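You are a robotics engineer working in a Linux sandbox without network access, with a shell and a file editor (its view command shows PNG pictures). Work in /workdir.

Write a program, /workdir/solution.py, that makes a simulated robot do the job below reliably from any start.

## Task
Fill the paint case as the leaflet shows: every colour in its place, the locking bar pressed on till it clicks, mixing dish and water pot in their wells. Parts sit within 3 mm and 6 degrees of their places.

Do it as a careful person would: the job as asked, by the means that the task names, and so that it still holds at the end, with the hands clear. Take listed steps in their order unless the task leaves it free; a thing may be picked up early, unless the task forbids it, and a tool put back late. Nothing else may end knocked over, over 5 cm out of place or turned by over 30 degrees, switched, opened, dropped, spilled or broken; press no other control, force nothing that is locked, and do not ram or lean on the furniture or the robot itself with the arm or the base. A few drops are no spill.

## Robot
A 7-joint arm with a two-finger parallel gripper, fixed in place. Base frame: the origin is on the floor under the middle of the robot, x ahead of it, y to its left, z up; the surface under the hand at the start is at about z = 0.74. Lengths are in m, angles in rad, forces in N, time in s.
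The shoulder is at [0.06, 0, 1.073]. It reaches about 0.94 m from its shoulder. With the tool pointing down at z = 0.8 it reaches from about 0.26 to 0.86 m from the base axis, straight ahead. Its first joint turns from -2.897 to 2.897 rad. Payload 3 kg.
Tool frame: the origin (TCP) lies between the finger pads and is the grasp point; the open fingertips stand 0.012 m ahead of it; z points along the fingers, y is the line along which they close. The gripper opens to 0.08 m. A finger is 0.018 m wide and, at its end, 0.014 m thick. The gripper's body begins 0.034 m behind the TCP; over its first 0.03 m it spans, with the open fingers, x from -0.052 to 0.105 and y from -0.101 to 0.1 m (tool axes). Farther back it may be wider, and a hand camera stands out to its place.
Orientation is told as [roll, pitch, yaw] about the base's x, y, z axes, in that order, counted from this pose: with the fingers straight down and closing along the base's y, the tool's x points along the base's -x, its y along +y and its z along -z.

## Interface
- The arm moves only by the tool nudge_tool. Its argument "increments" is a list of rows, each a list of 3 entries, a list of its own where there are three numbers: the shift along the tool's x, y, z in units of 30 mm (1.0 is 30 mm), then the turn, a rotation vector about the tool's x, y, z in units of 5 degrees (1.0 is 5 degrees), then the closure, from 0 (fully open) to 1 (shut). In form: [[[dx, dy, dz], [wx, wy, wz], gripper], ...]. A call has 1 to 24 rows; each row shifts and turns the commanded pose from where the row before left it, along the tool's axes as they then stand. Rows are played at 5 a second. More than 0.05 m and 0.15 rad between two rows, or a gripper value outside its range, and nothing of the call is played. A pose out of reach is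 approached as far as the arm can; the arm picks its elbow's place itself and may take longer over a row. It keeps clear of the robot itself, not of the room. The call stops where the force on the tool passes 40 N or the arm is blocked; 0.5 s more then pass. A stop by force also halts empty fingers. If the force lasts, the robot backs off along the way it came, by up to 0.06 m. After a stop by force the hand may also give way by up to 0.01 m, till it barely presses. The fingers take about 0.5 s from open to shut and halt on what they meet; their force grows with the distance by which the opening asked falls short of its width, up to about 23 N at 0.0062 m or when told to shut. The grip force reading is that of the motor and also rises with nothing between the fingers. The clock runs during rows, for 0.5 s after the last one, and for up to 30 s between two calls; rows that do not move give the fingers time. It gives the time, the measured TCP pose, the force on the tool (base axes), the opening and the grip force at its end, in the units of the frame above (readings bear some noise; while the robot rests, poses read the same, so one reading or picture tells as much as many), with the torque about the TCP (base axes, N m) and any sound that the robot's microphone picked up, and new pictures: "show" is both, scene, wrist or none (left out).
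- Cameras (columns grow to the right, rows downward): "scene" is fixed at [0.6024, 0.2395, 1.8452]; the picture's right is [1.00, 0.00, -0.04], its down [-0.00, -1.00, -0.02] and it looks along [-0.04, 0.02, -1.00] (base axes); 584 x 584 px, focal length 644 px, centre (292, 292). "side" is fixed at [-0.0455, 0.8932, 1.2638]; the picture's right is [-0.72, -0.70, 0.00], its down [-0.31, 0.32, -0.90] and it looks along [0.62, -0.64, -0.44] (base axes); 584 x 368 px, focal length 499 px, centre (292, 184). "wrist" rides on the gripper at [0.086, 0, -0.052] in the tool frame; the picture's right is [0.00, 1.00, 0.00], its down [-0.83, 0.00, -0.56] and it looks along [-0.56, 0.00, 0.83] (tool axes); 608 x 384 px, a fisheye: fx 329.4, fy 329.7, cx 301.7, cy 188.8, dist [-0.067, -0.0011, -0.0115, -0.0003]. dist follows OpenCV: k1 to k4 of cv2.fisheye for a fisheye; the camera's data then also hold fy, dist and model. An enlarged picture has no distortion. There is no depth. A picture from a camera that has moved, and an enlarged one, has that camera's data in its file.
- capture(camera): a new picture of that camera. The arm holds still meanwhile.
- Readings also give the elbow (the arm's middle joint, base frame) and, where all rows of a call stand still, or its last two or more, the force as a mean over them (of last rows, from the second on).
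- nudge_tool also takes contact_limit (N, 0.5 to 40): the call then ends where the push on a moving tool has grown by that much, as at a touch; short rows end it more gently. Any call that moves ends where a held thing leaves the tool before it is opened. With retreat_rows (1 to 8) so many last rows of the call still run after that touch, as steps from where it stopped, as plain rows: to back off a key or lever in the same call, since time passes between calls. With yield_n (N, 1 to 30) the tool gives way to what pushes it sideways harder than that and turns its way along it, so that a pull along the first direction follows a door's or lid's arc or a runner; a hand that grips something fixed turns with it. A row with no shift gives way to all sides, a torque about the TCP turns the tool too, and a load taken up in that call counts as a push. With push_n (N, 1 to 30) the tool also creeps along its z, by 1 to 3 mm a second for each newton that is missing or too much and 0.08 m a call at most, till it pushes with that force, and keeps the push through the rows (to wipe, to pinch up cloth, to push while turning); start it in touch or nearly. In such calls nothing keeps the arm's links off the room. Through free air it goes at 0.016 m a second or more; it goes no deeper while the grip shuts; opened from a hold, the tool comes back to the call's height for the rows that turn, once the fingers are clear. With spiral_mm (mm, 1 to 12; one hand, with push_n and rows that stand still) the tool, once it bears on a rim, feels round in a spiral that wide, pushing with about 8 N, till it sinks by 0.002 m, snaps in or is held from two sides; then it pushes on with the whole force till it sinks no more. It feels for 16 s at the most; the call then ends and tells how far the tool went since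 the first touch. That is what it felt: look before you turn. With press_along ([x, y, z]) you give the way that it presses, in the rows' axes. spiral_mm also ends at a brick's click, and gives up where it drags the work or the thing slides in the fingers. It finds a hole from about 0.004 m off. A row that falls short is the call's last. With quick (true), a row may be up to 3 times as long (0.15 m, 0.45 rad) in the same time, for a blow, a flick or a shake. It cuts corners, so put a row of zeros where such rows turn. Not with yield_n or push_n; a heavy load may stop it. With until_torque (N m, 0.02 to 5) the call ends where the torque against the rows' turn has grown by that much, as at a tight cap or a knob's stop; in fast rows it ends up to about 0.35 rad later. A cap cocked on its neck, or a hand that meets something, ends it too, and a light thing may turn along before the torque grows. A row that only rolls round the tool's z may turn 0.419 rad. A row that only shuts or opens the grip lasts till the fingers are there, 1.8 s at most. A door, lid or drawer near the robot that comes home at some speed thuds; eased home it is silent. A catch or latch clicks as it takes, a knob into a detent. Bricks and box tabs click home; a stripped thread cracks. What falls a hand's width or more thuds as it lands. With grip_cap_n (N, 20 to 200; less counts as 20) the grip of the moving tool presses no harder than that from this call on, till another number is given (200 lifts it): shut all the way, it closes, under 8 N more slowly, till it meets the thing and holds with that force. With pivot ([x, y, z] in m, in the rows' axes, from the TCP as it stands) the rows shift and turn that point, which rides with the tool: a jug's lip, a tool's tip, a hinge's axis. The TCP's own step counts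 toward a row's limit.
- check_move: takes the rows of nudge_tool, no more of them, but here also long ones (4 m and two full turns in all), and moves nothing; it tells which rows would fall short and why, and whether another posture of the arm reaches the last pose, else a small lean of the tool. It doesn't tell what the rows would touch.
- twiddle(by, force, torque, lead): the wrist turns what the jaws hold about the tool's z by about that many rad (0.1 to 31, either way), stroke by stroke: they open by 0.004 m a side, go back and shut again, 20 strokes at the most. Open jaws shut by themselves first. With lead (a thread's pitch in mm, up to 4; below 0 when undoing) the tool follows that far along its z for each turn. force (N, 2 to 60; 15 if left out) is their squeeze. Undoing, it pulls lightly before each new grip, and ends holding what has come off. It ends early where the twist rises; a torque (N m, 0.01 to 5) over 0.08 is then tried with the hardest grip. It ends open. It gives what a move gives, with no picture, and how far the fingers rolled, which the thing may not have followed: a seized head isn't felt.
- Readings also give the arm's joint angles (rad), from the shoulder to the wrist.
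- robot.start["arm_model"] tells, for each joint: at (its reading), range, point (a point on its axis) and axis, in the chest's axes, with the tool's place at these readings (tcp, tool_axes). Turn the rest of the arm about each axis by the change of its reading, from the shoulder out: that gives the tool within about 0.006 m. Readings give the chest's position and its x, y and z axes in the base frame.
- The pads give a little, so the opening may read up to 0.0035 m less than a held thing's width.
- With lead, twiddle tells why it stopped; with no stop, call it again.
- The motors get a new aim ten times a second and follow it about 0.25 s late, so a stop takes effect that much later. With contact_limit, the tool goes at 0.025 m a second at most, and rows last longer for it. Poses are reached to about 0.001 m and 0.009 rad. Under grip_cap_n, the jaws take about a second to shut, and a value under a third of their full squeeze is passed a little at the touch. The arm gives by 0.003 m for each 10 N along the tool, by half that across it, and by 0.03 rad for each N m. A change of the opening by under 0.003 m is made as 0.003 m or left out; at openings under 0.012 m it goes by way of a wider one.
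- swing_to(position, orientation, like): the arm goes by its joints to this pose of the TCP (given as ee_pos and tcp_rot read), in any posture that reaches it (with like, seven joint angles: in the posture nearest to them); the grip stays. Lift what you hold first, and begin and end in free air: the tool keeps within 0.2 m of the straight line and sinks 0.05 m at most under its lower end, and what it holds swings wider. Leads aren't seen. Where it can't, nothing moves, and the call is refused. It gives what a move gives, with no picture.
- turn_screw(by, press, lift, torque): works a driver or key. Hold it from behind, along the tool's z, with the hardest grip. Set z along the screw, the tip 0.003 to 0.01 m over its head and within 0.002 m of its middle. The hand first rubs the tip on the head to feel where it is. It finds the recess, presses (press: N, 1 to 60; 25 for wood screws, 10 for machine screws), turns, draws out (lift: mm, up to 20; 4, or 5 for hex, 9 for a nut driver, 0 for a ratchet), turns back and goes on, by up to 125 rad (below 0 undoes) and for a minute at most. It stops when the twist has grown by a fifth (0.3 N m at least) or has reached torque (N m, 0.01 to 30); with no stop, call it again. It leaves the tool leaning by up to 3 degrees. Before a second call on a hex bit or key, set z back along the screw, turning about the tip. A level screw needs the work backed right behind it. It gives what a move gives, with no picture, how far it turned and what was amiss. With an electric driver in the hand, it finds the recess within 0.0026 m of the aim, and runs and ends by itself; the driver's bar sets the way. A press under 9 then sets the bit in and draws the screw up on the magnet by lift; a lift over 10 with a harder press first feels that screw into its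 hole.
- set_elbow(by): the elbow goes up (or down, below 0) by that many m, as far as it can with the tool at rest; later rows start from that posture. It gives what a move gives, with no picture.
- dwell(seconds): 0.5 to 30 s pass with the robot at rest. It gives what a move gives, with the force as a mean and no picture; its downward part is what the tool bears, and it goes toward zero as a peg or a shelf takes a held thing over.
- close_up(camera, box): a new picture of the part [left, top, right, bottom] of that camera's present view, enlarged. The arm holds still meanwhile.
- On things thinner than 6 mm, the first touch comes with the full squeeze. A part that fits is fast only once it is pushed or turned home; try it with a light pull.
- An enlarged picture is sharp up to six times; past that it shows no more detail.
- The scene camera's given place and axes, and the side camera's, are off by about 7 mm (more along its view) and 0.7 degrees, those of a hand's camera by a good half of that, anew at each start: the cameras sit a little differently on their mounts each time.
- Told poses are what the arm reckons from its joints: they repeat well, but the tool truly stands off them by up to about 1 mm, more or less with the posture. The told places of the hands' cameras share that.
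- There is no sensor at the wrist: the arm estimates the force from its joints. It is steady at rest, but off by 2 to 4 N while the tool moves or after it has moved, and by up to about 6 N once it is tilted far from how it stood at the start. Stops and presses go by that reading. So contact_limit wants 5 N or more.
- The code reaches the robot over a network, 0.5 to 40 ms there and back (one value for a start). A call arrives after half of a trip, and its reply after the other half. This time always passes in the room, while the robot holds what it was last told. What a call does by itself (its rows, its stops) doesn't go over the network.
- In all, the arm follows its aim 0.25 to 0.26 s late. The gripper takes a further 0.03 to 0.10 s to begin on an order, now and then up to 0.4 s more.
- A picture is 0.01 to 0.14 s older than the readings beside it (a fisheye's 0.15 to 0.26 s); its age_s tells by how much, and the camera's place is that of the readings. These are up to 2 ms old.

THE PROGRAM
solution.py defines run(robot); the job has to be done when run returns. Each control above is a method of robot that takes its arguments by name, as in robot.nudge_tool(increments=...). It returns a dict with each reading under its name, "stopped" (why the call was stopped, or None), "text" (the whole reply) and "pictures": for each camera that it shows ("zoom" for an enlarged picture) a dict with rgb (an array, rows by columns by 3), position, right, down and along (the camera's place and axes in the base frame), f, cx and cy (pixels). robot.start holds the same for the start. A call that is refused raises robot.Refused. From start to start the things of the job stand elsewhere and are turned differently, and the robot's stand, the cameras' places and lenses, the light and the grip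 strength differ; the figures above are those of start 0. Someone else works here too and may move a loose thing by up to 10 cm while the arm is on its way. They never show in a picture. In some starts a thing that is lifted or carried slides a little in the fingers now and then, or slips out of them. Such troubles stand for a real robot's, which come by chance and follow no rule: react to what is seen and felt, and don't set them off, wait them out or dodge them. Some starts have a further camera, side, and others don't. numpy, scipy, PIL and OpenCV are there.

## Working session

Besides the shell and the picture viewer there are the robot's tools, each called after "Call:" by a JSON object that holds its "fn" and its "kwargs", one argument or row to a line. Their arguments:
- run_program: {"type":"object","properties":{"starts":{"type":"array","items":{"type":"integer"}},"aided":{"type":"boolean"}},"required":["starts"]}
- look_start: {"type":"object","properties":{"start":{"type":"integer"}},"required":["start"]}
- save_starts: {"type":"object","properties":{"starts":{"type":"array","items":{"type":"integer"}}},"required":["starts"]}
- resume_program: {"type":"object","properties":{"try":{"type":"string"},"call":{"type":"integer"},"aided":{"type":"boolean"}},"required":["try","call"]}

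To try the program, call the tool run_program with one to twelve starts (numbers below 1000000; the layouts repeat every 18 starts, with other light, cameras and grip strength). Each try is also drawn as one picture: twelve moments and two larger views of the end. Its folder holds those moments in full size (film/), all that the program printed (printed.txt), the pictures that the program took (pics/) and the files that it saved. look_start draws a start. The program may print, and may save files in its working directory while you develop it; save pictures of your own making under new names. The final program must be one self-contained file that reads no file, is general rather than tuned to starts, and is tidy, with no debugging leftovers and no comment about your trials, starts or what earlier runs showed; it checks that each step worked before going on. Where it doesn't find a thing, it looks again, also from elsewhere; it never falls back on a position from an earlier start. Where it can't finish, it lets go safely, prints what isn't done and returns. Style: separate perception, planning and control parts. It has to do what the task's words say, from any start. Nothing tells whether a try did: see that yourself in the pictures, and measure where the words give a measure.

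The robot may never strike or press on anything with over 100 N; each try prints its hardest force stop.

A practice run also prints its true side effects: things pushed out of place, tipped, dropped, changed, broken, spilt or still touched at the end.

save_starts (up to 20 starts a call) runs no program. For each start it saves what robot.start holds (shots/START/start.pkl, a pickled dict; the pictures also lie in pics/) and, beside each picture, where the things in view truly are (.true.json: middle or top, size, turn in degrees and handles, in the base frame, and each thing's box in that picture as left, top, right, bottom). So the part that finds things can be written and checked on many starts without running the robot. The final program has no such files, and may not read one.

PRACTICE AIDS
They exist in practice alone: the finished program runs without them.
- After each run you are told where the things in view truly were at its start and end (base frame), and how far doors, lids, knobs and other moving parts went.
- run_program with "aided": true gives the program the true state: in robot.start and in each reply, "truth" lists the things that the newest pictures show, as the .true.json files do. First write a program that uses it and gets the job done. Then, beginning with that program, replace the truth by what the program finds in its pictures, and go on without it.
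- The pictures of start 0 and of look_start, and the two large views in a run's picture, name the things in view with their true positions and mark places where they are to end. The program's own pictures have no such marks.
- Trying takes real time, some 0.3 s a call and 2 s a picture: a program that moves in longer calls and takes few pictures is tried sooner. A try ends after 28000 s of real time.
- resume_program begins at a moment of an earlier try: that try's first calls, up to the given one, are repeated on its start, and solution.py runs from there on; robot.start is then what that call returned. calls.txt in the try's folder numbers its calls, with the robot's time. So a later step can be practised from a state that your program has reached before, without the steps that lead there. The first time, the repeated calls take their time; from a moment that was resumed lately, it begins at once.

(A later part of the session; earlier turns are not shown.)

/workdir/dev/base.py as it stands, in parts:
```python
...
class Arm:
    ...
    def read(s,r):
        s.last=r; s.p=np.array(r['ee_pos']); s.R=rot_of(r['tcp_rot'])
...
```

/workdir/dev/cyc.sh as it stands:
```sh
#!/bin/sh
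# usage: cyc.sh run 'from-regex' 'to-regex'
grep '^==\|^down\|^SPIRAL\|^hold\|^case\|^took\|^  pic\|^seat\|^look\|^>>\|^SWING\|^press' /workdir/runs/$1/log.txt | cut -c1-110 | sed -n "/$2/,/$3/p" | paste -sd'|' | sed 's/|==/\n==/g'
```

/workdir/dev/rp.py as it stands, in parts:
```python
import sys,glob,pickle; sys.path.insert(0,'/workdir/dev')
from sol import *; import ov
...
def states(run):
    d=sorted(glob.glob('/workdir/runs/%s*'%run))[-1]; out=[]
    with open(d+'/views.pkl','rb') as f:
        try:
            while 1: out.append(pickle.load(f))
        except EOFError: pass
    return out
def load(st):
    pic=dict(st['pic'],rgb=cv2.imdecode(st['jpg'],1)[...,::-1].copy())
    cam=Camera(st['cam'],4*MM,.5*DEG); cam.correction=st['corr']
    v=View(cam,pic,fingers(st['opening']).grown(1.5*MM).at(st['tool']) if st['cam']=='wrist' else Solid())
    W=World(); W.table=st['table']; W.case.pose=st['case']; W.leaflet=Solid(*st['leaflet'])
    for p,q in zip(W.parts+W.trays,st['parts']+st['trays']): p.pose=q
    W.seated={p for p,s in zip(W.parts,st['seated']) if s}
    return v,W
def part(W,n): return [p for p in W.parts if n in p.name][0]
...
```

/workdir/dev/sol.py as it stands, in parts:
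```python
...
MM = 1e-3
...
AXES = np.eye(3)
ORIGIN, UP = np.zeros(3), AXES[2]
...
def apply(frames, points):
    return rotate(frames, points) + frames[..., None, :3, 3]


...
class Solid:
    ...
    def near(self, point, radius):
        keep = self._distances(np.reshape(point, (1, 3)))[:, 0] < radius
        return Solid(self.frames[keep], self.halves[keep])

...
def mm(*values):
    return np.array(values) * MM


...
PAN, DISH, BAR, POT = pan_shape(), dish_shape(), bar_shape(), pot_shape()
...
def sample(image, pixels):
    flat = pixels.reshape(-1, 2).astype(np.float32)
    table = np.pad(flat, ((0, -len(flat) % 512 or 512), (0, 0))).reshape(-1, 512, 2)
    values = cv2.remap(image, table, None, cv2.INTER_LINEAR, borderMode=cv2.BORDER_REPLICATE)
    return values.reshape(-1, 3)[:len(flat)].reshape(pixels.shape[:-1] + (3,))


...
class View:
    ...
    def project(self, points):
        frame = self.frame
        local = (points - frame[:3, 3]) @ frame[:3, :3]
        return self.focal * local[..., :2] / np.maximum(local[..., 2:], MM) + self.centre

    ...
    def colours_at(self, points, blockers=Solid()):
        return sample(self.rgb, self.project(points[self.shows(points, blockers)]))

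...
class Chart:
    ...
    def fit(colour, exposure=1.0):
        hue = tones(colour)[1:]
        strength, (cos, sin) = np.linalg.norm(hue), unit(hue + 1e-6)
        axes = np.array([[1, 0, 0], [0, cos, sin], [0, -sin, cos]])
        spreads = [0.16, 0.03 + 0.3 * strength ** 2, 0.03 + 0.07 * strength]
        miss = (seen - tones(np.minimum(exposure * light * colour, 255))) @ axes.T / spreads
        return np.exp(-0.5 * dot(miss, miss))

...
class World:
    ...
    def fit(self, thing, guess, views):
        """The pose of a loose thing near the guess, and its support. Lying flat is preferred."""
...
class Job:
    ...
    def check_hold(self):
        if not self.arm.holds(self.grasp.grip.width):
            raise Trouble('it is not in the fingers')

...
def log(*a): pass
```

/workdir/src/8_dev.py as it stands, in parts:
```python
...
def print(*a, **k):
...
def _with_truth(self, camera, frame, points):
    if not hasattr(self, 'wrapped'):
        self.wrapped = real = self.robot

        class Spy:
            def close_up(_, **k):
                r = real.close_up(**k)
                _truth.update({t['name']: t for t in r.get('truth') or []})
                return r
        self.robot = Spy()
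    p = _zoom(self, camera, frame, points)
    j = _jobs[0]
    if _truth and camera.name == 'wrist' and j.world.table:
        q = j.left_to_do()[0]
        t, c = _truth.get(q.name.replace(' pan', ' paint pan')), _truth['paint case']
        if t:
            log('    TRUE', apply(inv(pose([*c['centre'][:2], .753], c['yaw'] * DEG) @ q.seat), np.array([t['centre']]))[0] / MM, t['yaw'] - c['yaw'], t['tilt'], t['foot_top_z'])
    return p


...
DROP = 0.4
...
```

View /workdir/v/a.png

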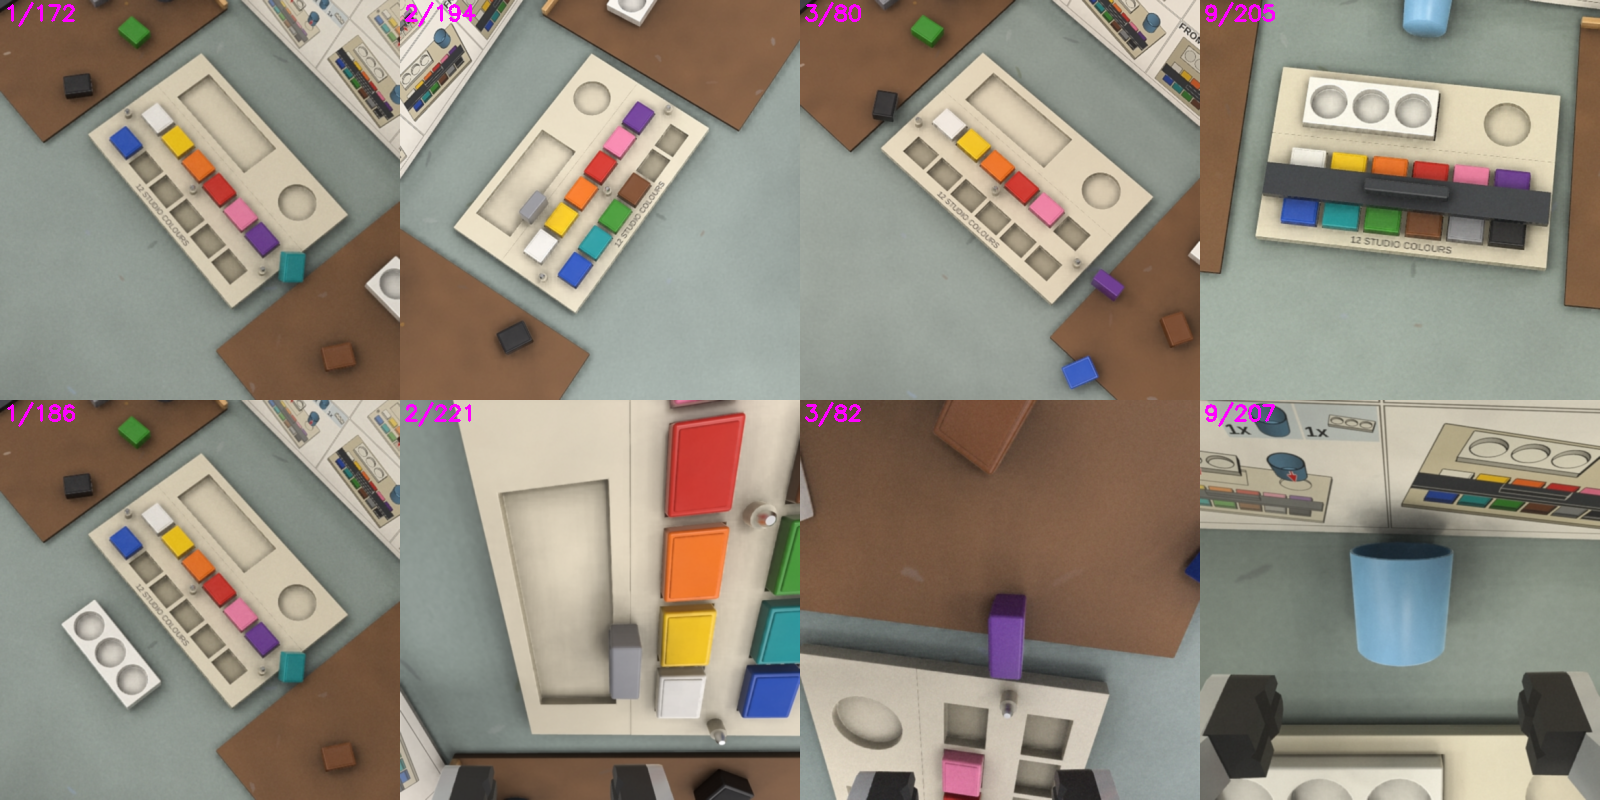

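```bash
cd /workdir; python - <<'E'
import sys; sys.path.insert(0,'/workdir/dev')
from rp import *
import glob,os,re
ims=[]
def crop(run,n,name,label):
    S=states(run); v,W=load(S[n]); p=part(W,name); c=v.project(p.position).astype(int)
    im=np.pad(cv2.imdecode(S[n]['jpg'],1),((200,200),(200,200),(0,0)))[c[1]+50:c[1]+350,c[0]+50:c[0]+350]
    im=cv2.resize(im,(260,260),interpolation=cv2.INTER_AREA); cv2.putText(im,label,(2,14),0,.45,(255,0,255),1); ims.append(im)
for d in sorted(glob.glob('runs/01[1-6]*')):
    L=[l for l in open(d+'/log.txt').read().split('\n') if not l.startswith('      ')]
    for i,l in enumerate(L):
        if l.startswith('>>') and ('left the tool' in l or 'not in the fingers' in l):
            name=l[3:].split(':')[0]; prev=[x.split()[0] for x in L[:i] if x[:4] in('took','hold','down','case')][-3:]
            j=[k for k in range(i,len(L)) if L[k].startswith('took')]
            print(d[5:],l[3:70],prev)
            if j:
                n=int([x for x in L[:j[0]] if x.startswith('  pic')][-1].split()[1]); crop(d[5:],n,name,d[5:])
for run,name in (('016_start1','yellow'),('016_start9','pink'),('016_start9','teal')):
    L=open('runs/%s/log.txt'%run).read().split('\n'); i=[k for k,l in enumerate(L) if l.startswith('>> %s pan: seated'%name)][0]
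    j=[k for k in range(i) if L[k].startswith('took')][-1]
    crop(run,int([x for x in L[:j] if x.startswith('  pic')][-1].split()[1]),name,'FLIPPED')
while len(ims)%6: ims.append(0*ims[0])
cv2.imwrite('v/a.png',np.vstack([np.hstack(ims[k:k+6]) for k in range(0,len(ims),6)]))
E
```

```text
011_start1 orange pan: the arm did not arrive (stopped in row 5: the held thin ['case', 'took', 'hold']
011_start3 orange pan: it is not in the fingers ['case', 'case', 'took']
012_start0 yellow pan: it is not in the fingers ['down', 'case', 'took']
012_start1 black pan: the arm did not arrive (stopped in row 6: the held thing ['case', 'hold', 'case']
012_start3 white pan: the arm did not arrive (stopped in row 10: the held thin ['hold', 'hold', 'case']
012_start3 white pan: the arm did not arrive (stopped in row 4: the held thing ['hold', 'hold', 'case']Traceback (most recent call last):
  File "<stdin>", line 17, in <module>
  File "<stdin>", line 8, in crop
cv2.error: OpenCV(4.12.0) /io/opencv/modules/imgproc/src/resize.cpp:4208: error: (-215:Assertion failed) !ssize.empty() in function 'resize'
```

View /workdir/v/a.png

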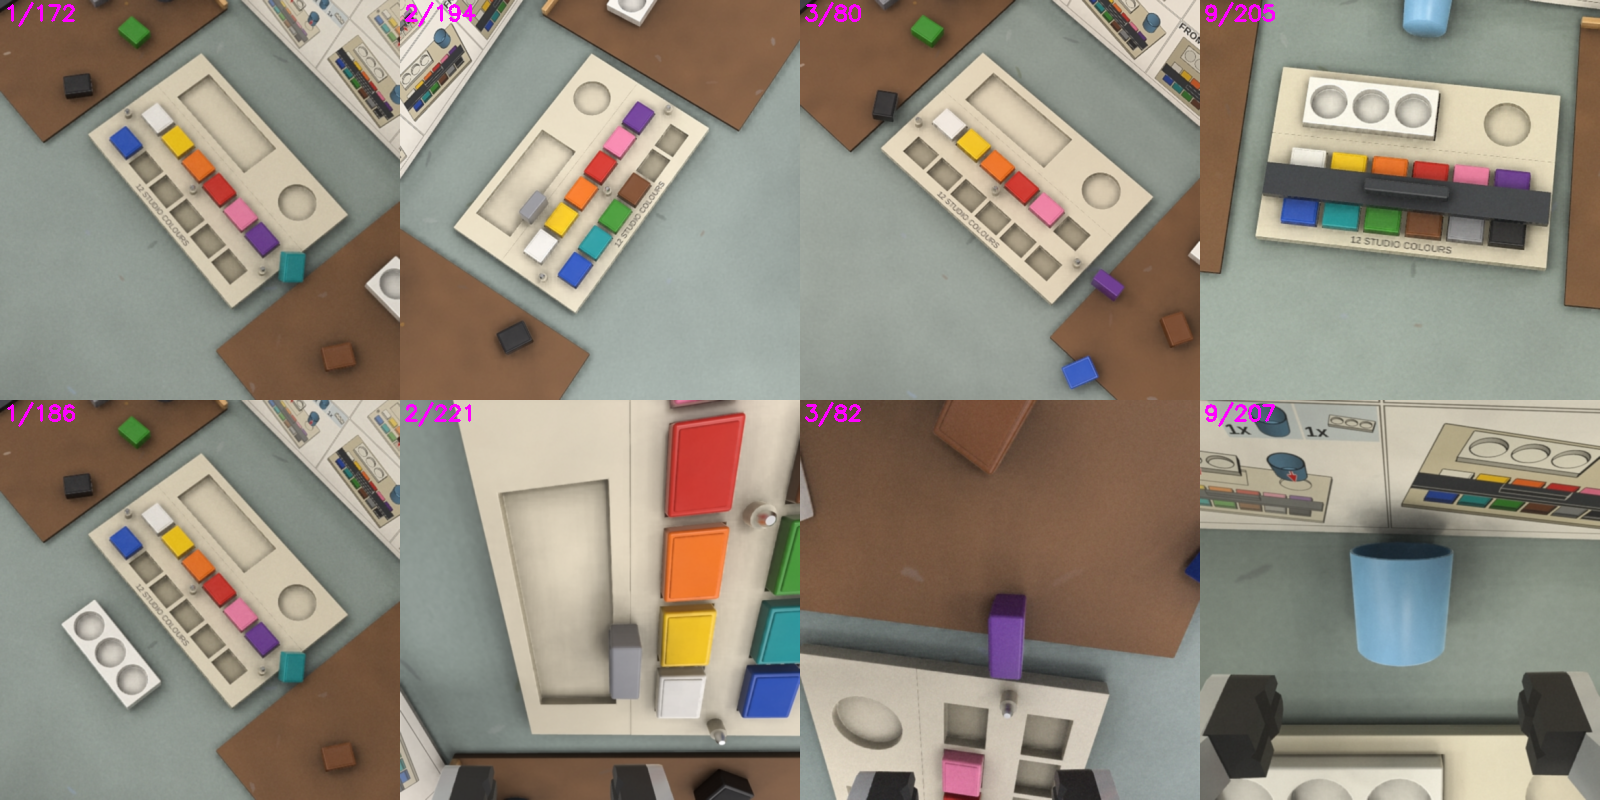

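```bash
cd /workdir; cat > dev/slips.py <<'E'
import sys; sys.path.insert(0,'/workdir/dev')
from rp import *
import glob,os,re
ims=[]
def crop(run,n,name,label):
    S=states(run); v,W=load(S[n]); p=part(W,name); c=v.project(p.position).astype(int)
    im=np.pad(cv2.imdecode(S[n]['jpg'],1),((200,200),(200,200),(0,0)))[c[1]+50:c[1]+350,c[0]+50:c[0]+350]
    if not im.size: return
    im=cv2.resize(im,(260,260),interpolation=cv2.INTER_AREA); cv2.putText(im,label,(2,14),0,.45,(255,0,255),1); ims.append(im)
def last_look(run,L,name,label):
    i=[k for k,l in enumerate(L) if l.startswith('>> %s: seated'%name)]
    if not i: return
    j=[k for k in range(i[0]) if L[k].startswith('took')][-1]
    crop(run,int([x for x in L[:j] if x.startswith('  pic')][-1].split()[1]),name,label)
for d in sorted(glob.glob('runs/%s*'%sys.argv[1])):
    L=[l for l in open(d+'/log.txt').read().split('\n') if not l.startswith('      ')]
    for i,l in enumerate(L):
        if l.startswith('>>') and ('left the tool' in l or 'not in the fingers' in l):
            name=l[3:].split(':')[0]; prev=[x.split()[0] for x in L[:i] if x[:4] in('took','hold','down','case')][-3:]
            print(d[5:],name,l[-95:-58] if 'row' in l else 'fingers',prev); last_look(d[5:],L,name,d[5:])
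if len(sys.argv)>2:
  for run,name in (('016_start1','yellow pan'),('016_start9','pink pan'),('016_start9','teal pan')):
    last_look(run,open('runs/%s/log.txt'%run).read().split('\n'),name,'FLIPPED')
while len(ims)%6: ims.append(0*ims[0])
cv2.imwrite('v/a.png',np.vstack([np.hstack(ims[k:k+6]) for k in range(0,len(ims),6)]))
E
python dev/slips.py '01[1-6]' x
```

```text
011_start1 orange pan ve (stopped in row 5: the held thing  ['case', 'took', 'hold']
011_start3 orange pan fingers ['case', 'case', 'took']
012_start0 yellow pan fingers ['down', 'case', 'took']
012_start1 black pan ve (stopped in row 6: the held thing  ['case', 'hold', 'case']
012_start3 white pan e (stopped in row 10: the held thing  ['hold', 'hold', 'case']
012_start3 white pan ve (stopped in row 4: the held thing  ['hold', 'hold', 'case']
014_start6 blue pan ve (stopped in row 4: the held thing  ['hold', 'hold', 'case']
015_start12 blue pan ve (stopped in row 2: the held thing  ['hold', 'hold', 'case']
015_start16 purple pan fingers ['down', 'case', 'took']
016_start3 white pan ve (stopped in row 5: the held thing  ['took', 'hold']
```

View /workdir/v/a.png

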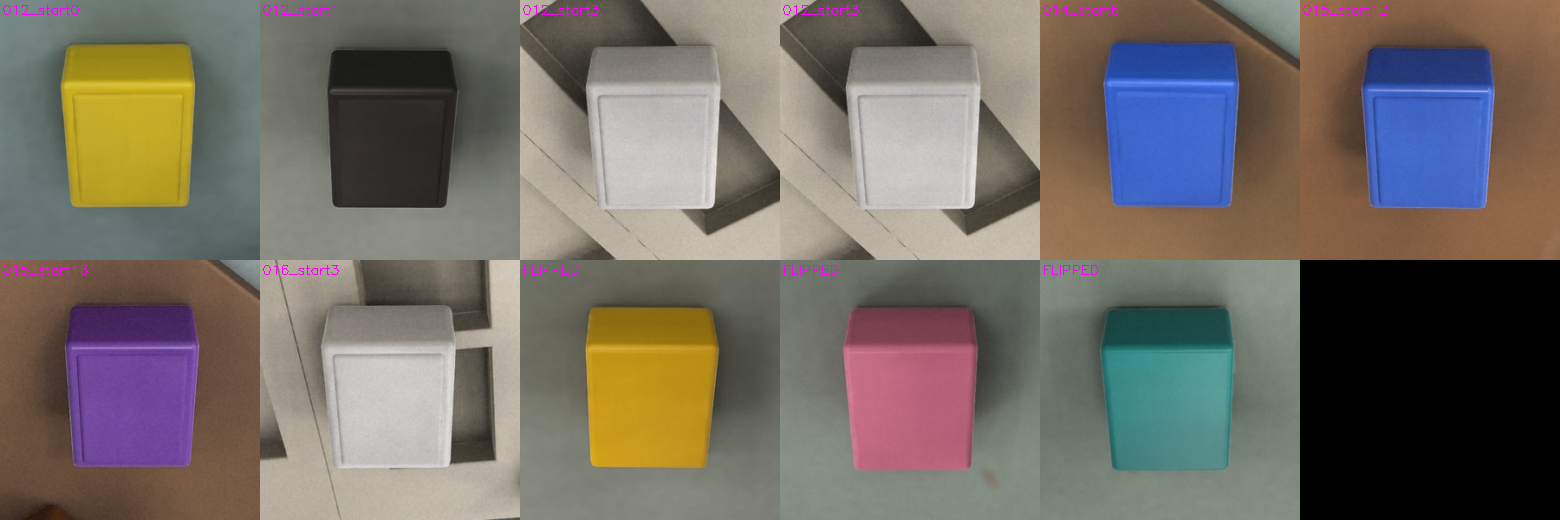

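```bash
cd /workdir
cat > dev/paintdata.py <<'E'
import sys; sys.path.insert(0,'/workdir/dev')
from rp import *
import glob,os,pickle
out=[]
for d in sorted(glob.glob('runs/01[456]*')):
    L=[l for l in open(d+'/log.txt').read().split('\n') if l[:4] in('took','look','  pi','== w','== y','== o','== r','== p','== b','== t','== g')]
    S=states(d[5:])
    for i,l in enumerate(L):
        if l.startswith('took'):
            for back,kind in ((2,'low'),(4,'high')):
                n=int(L[i-back].split()[1]); st=S[n]; v,W=load(st); held=S[int(L[i+1].split()[1])]['held'] if L[i+1].startswith('  pic') else None
                if not held or 'pan' not in held: continue
                p=part(W,held); f,b=W.fit(p,p.pose,[v])
                t=[t for t in st['truth'] or [] if t['name']==held.replace(' pan',' paint pan')]
                flipped=bool(t and t[0]['tilt']>120)
                blockers=W.blockers(p).near(p.position,0.1)
                out.append(dict(run=d[5:],n=n,kind=kind,name=held,f=f,b=b,flipped=flipped,st={k:x for k,x in st.items() if k!='truth'}))
pickle.dump(out,open('/tmp/paint.pkl','wb')); print(len(out),sum(o['flipped'] for o in out))
E
python dev/paintdata.py; cat > /tmp/t.py <<'E'
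import sys; sys.path.insert(0,'/workdir/dev')
from rp import *
D=pickle.load(open('/tmp/paint.pkl','rb'))
def prof(o):
    v,W=load(o['st']); ins=np.arange(0.5,7.1,0.25)*MM; P=[]
    for k in range(2):
        for s in (-1,1):
            pts=np.array([[AXES[k]*a+AXES[1-k]*s*(PAN.size[1-k]/2-i)+UP*7.5*MM for a in np.linspace(-1,1,30)*(PAN.size[k]/2-5*MM)] for i in ins])
            P.append(sample(v.tones,v.project(apply(o['f'],pts.reshape(-1,3))).reshape(len(ins),30,2))[...,0].mean(1))
    return np.array(P)
im=np.full((600,1500,3),255,np.uint8)
sel=[[o for o in D if o['kind']=='low' and o['flipped']][:6],[o for o in D if o['kind']=='low' and not o['flipped'] and 'black' in o['name']][:6],[o for o in D if o['kind']=='low' and not o['flipped']][5:60:9]]
for r,row in enumerate(sel):
    for c,o in enumerate(row[:6]):
        P=prof(o)
        for p,col in zip(P,[(255,0,0),(0,160,0),(0,0,255),(0,0,0)]):
            cv2.polylines(im,[np.c_[c*250+np.arange(len(p))*9,r*200+100-(p-p[-1])*500].astype(np.int32)],False,col)
        for m in (2,6,10,14): cv2.line(im,(c*250+m*9,r*200+190),(c*250+m*9,r*200+199),(0,0,0))
cv2.imwrite('v/a.png',im)
E
python /tmp/t.py
```

```text
Traceback (most recent call last):
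  File "/workdir/dev/paintdata.py", line 11, in <module>
    n=int(L[i-back].split()[1]); st=S[n]; v,W=load(st); held=S[int(L[i+1].split()[1])]['held'] if L[i+1].startswith('  pic') else None
ValueError: invalid literal for int() with base 10: '[-0.2'
Traceback (most recent call last):
  File "/tmp/t.py", line 3, in <module>
    D=pickle.load(open('/tmp/paint.pkl','rb'))
                  ~~~~^^^^^^^^^^^^^^^^^^^^^^^
FileNotFoundError: [Errno 2] No such file or directory: '/tmp/paint.pkl'
```

View /workdir/v/a.png

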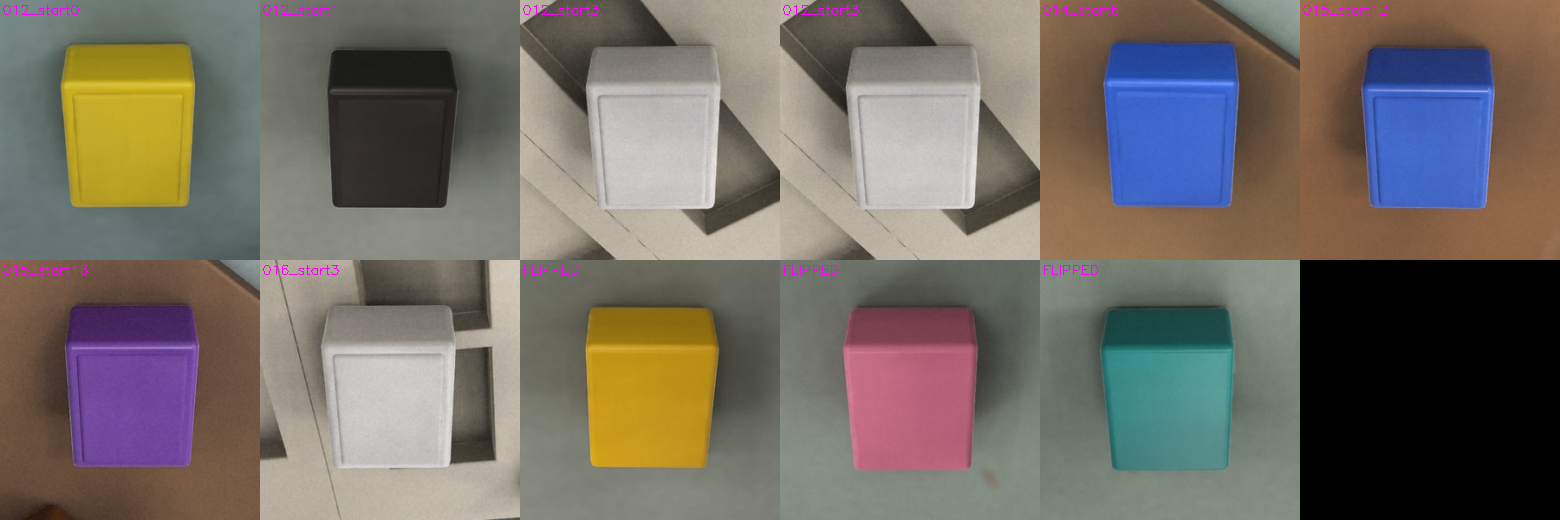

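```bash
cd /workdir; sed -i "s/if l.startswith('took'):/if l.startswith('took') and L[i-2].startswith('  pic') and L[i-4].startswith('  pic'):/" dev/paintdata.py; python dev/paintdata.py && python /tmp/t.py && echo ok
```

```text
550 6
ok
```

View /workdir/v/a.png

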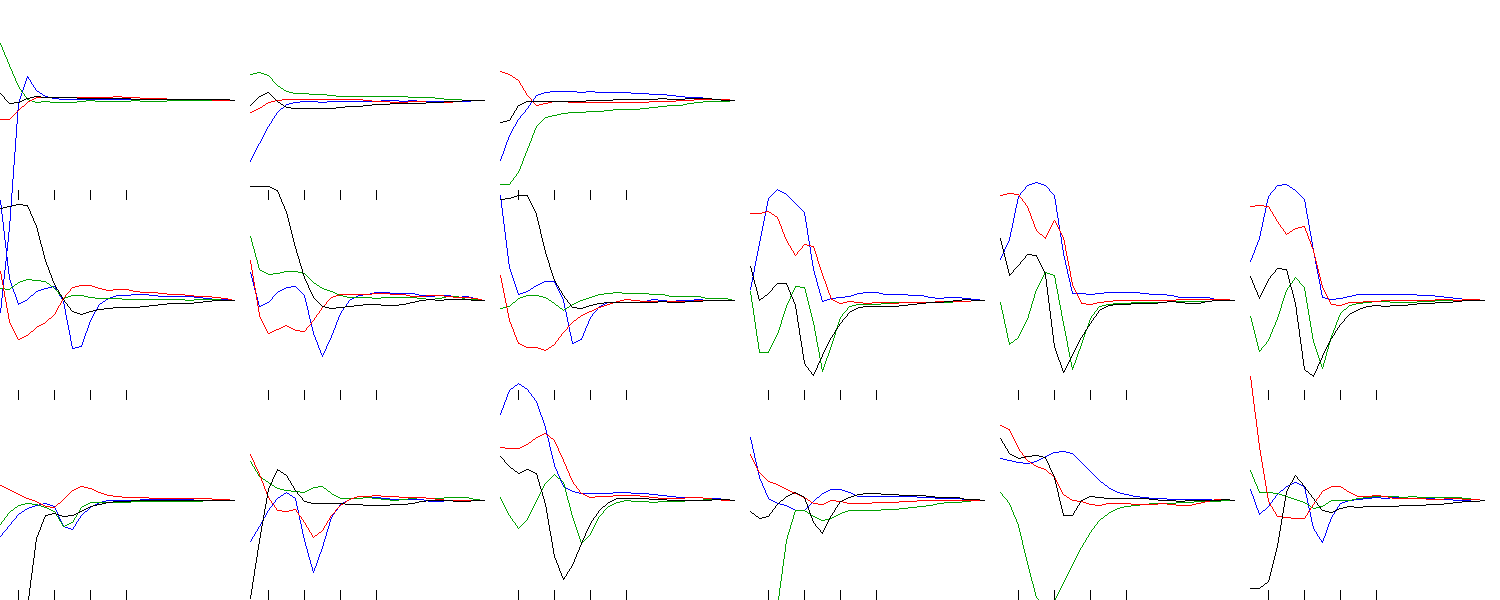

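```bash
cd /workdir; cat > /tmp/t.py <<'E'
import sys; sys.path.insert(0,'/workdir/dev')
from rp import *
D=pickle.load(open('/tmp/paint.pkl','rb'))
def rim(frame,view,lo):
    insets=np.arange(lo,4.1,0.2)*MM; r=[]
    for k,side in itertools.product(range(2),(-1,1)):
        along=np.linspace(-1,1,30)*(PAN.size[k]/2-5*MM)
        pts=np.array([[AXES[k]*a+AXES[1-k]*side*(PAN.size[1-k]/2-i)+UP*7.5*MM for a in along] for i in insets])
        p=sample(view.tones,view.project(apply(frame,pts)))[...,0].mean(1)
        r.append(np.ptp(p))
    return np.sort(r)
np.set_printoptions(precision=3)
V=[load(o['st'])[0] for o in D]
for lo in (1.8,2.0,2.2):
  R=np.array([rim(o['f'],v,lo) for o,v in zip(D,V)]); fl=np.array([o['flipped'] for o in D]); low=np.array([o['kind']=='low' for o in D])
  for nm,s in (('2nd',R[:,1]),('med',R[:,1:3].mean(1)),('3rd',R[:,2])):
    print(lo,nm,'flip low',s[fl&low],'high',s[fl&~low],'| up low',np.sort(s[~fl&low])[[0,1,2,5,20,130]],'high',np.sort(s[~fl&~low])[[0,1,2,5,20,130]])
R=np.array([rim(o['f'],v,2.0) for o,v in zip(D,V)]); s=R[:,1:3].mean(1)
print([(D[i]['run'],D[i]['n'],D[i]['name'],round(D[i]['b'],2)) for i in np.argsort(s) if low[i] and not fl[i]][:6])
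E
python /tmp/t.py
```

```text
bash:  5978 Killed                     python /tmp/t.py
```

```bash
cd /workdir; sed -i 's/^V=\[load.*$/RR={lo:[] for lo in (1.8,2.0,2.2)}\nfor o in D:\n    v=load(o["st"])[0]\n    for lo in RR: RR[lo].append(rim(o["f"],v,lo))/; s/R=np.array(\[rim(o\[.f.\],v,lo) for o,v in zip(D,V)\])/R=np.array(RR[lo])/; s/R=np.array(\[rim(o\[.f.\],v,2.0) for o,v in zip(D,V)\])/R=np.array(RR[2.0])/' /tmp/t.py; python /tmp/t.py
```

```text
1.8 2nd flip low [0.003 0.004 0.004] high [0.002 0.005 0.008] | up low [0.003 0.003 0.004 0.006 0.017 0.057] high [0.004 0.005 0.005 0.011 0.015 0.041]
1.8 med flip low [0.003 0.006 0.004] high [0.002 0.006 0.008] | up low [0.005 0.006 0.007 0.011 0.036 0.076] high [0.005 0.006 0.009 0.017 0.026 0.053]
1.8 3rd flip low [0.003 0.008 0.005] high [0.002 0.007 0.008] | up low [0.005 0.007 0.011 0.016 0.04  0.099] high [0.005 0.007 0.013 0.021 0.031 0.067]
2.0 2nd flip low [0.002 0.004 0.004] high [0.001 0.004 0.005] | up low [0.001 0.003 0.003 0.005 0.016 0.045] high [0.004 0.004 0.004 0.01  0.014 0.035]
2.0 med flip low [0.002 0.005 0.004] high [0.002 0.004 0.005] | up low [0.003 0.005 0.005 0.009 0.032 0.068] high [0.004 0.005 0.005 0.017 0.026 0.05 ]
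2.0 3rd flip low [0.003 0.007 0.005] high [0.002 0.005 0.006] | up low [0.005 0.005 0.006 0.013 0.04  0.093] high [0.005 0.005 0.006 0.021 0.029 0.065]
2.2 2nd flip low [0.001 0.004 0.003] high [0.001 0.002 0.004] | up low [0.001 0.003 0.003 0.004 0.012 0.035] high [0.002 0.002 0.002 0.008 0.013 0.029]
2.2 med flip low [0.002 0.005 0.004] high [0.002 0.002 0.004] | up low [0.003 0.004 0.005 0.008 0.026 0.056] high [0.003 0.004 0.004 0.015 0.024 0.045]
2.2 3rd flip low [0.002 0.006 0.005] high [0.002 0.002 0.004] | up low [0.005 0.005 0.005 0.012 0.03  0.073] high [0.003 0.005 0.005 0.018 0.027 0.058]
[('014_start6', 12, 'white pan', np.float64(0.97)), ('016_start9', 103, 'teal pan', np.float64(0.99)), ('016_start1', 74, 'orange pan', np.float64(0.98)), ('016_start1', 50, 'yellow pan', np.float64(0.98)), ('015_start16', 12, 'white pan', np.float64(0.95)), ('016_start2', 294, 'grey pan', np.float64(0.63))]
```

```bash
cd /workdir; cat >> /tmp/t.py <<'E'
ims=[]
for i in [i for i in np.argsort(s) if low[i] and not fl[i]][:12]:
    o=D[i]; v,W=load(o['st']); c=v.project(o['f'][:3,3]).astype(int)
    im=np.pad(cv2.imdecode(o['st']['jpg'],1),((200,200),(200,200),(0,0)))[c[1]+50:c[1]+350,c[0]+50:c[0]+350]
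    im=cv2.resize(im,(250,250),interpolation=cv2.INTER_AREA); cv2.putText(im,'%s %.3f'%(o['run'],s[i]),(2,14),0,.5,(255,0,255),1); ims.append(im)
    print(o['run'],o['n'],R[i],v.colours_at(apply(o['f'],mm(0,0,8)[None])).round())
cv2.imwrite('v/a.png',np.vstack([np.hstack(ims[k:k+6]) for k in range(0,len(ims),6)]))
E
python /tmp/t.py | tail -12
```

```text
014_start6 12 [0.001 0.001 0.006 0.051] [[253. 254. 253.]]
016_start9 103 [0.003 0.005 0.005 0.016] [[ 38. 122. 120.]]
016_start1 74 [0.003 0.005 0.005 0.009] [[200.  93.  34.]]
016_start1 50 [0.003 0.003 0.01  0.015] [[195. 150.  26.]]
015_start16 12 [0.001 0.003 0.012 0.027] [[255. 255. 255.]]
016_start2 294 [0.002 0.004 0.014 0.024] [[102. 101. 105.]]
014_start8 12 [0.004 0.006 0.013 0.053] [[255. 255. 255.]]
015_start8 12 [0.004 0.006 0.013 0.052] [[255. 255. 255.]]
015_start7 18 [0.01  0.016 0.019 0.059] [[247. 248. 244.]]
014_start5 18 [0.015 0.017 0.02  0.069] [[243. 238. 236.]]
016_start9 12 [0.005 0.008 0.029 0.082] [[229. 230. 221.]]
015_start15 12 [0.006 0.007 0.031 0.094] [[214. 203. 194.]]
```

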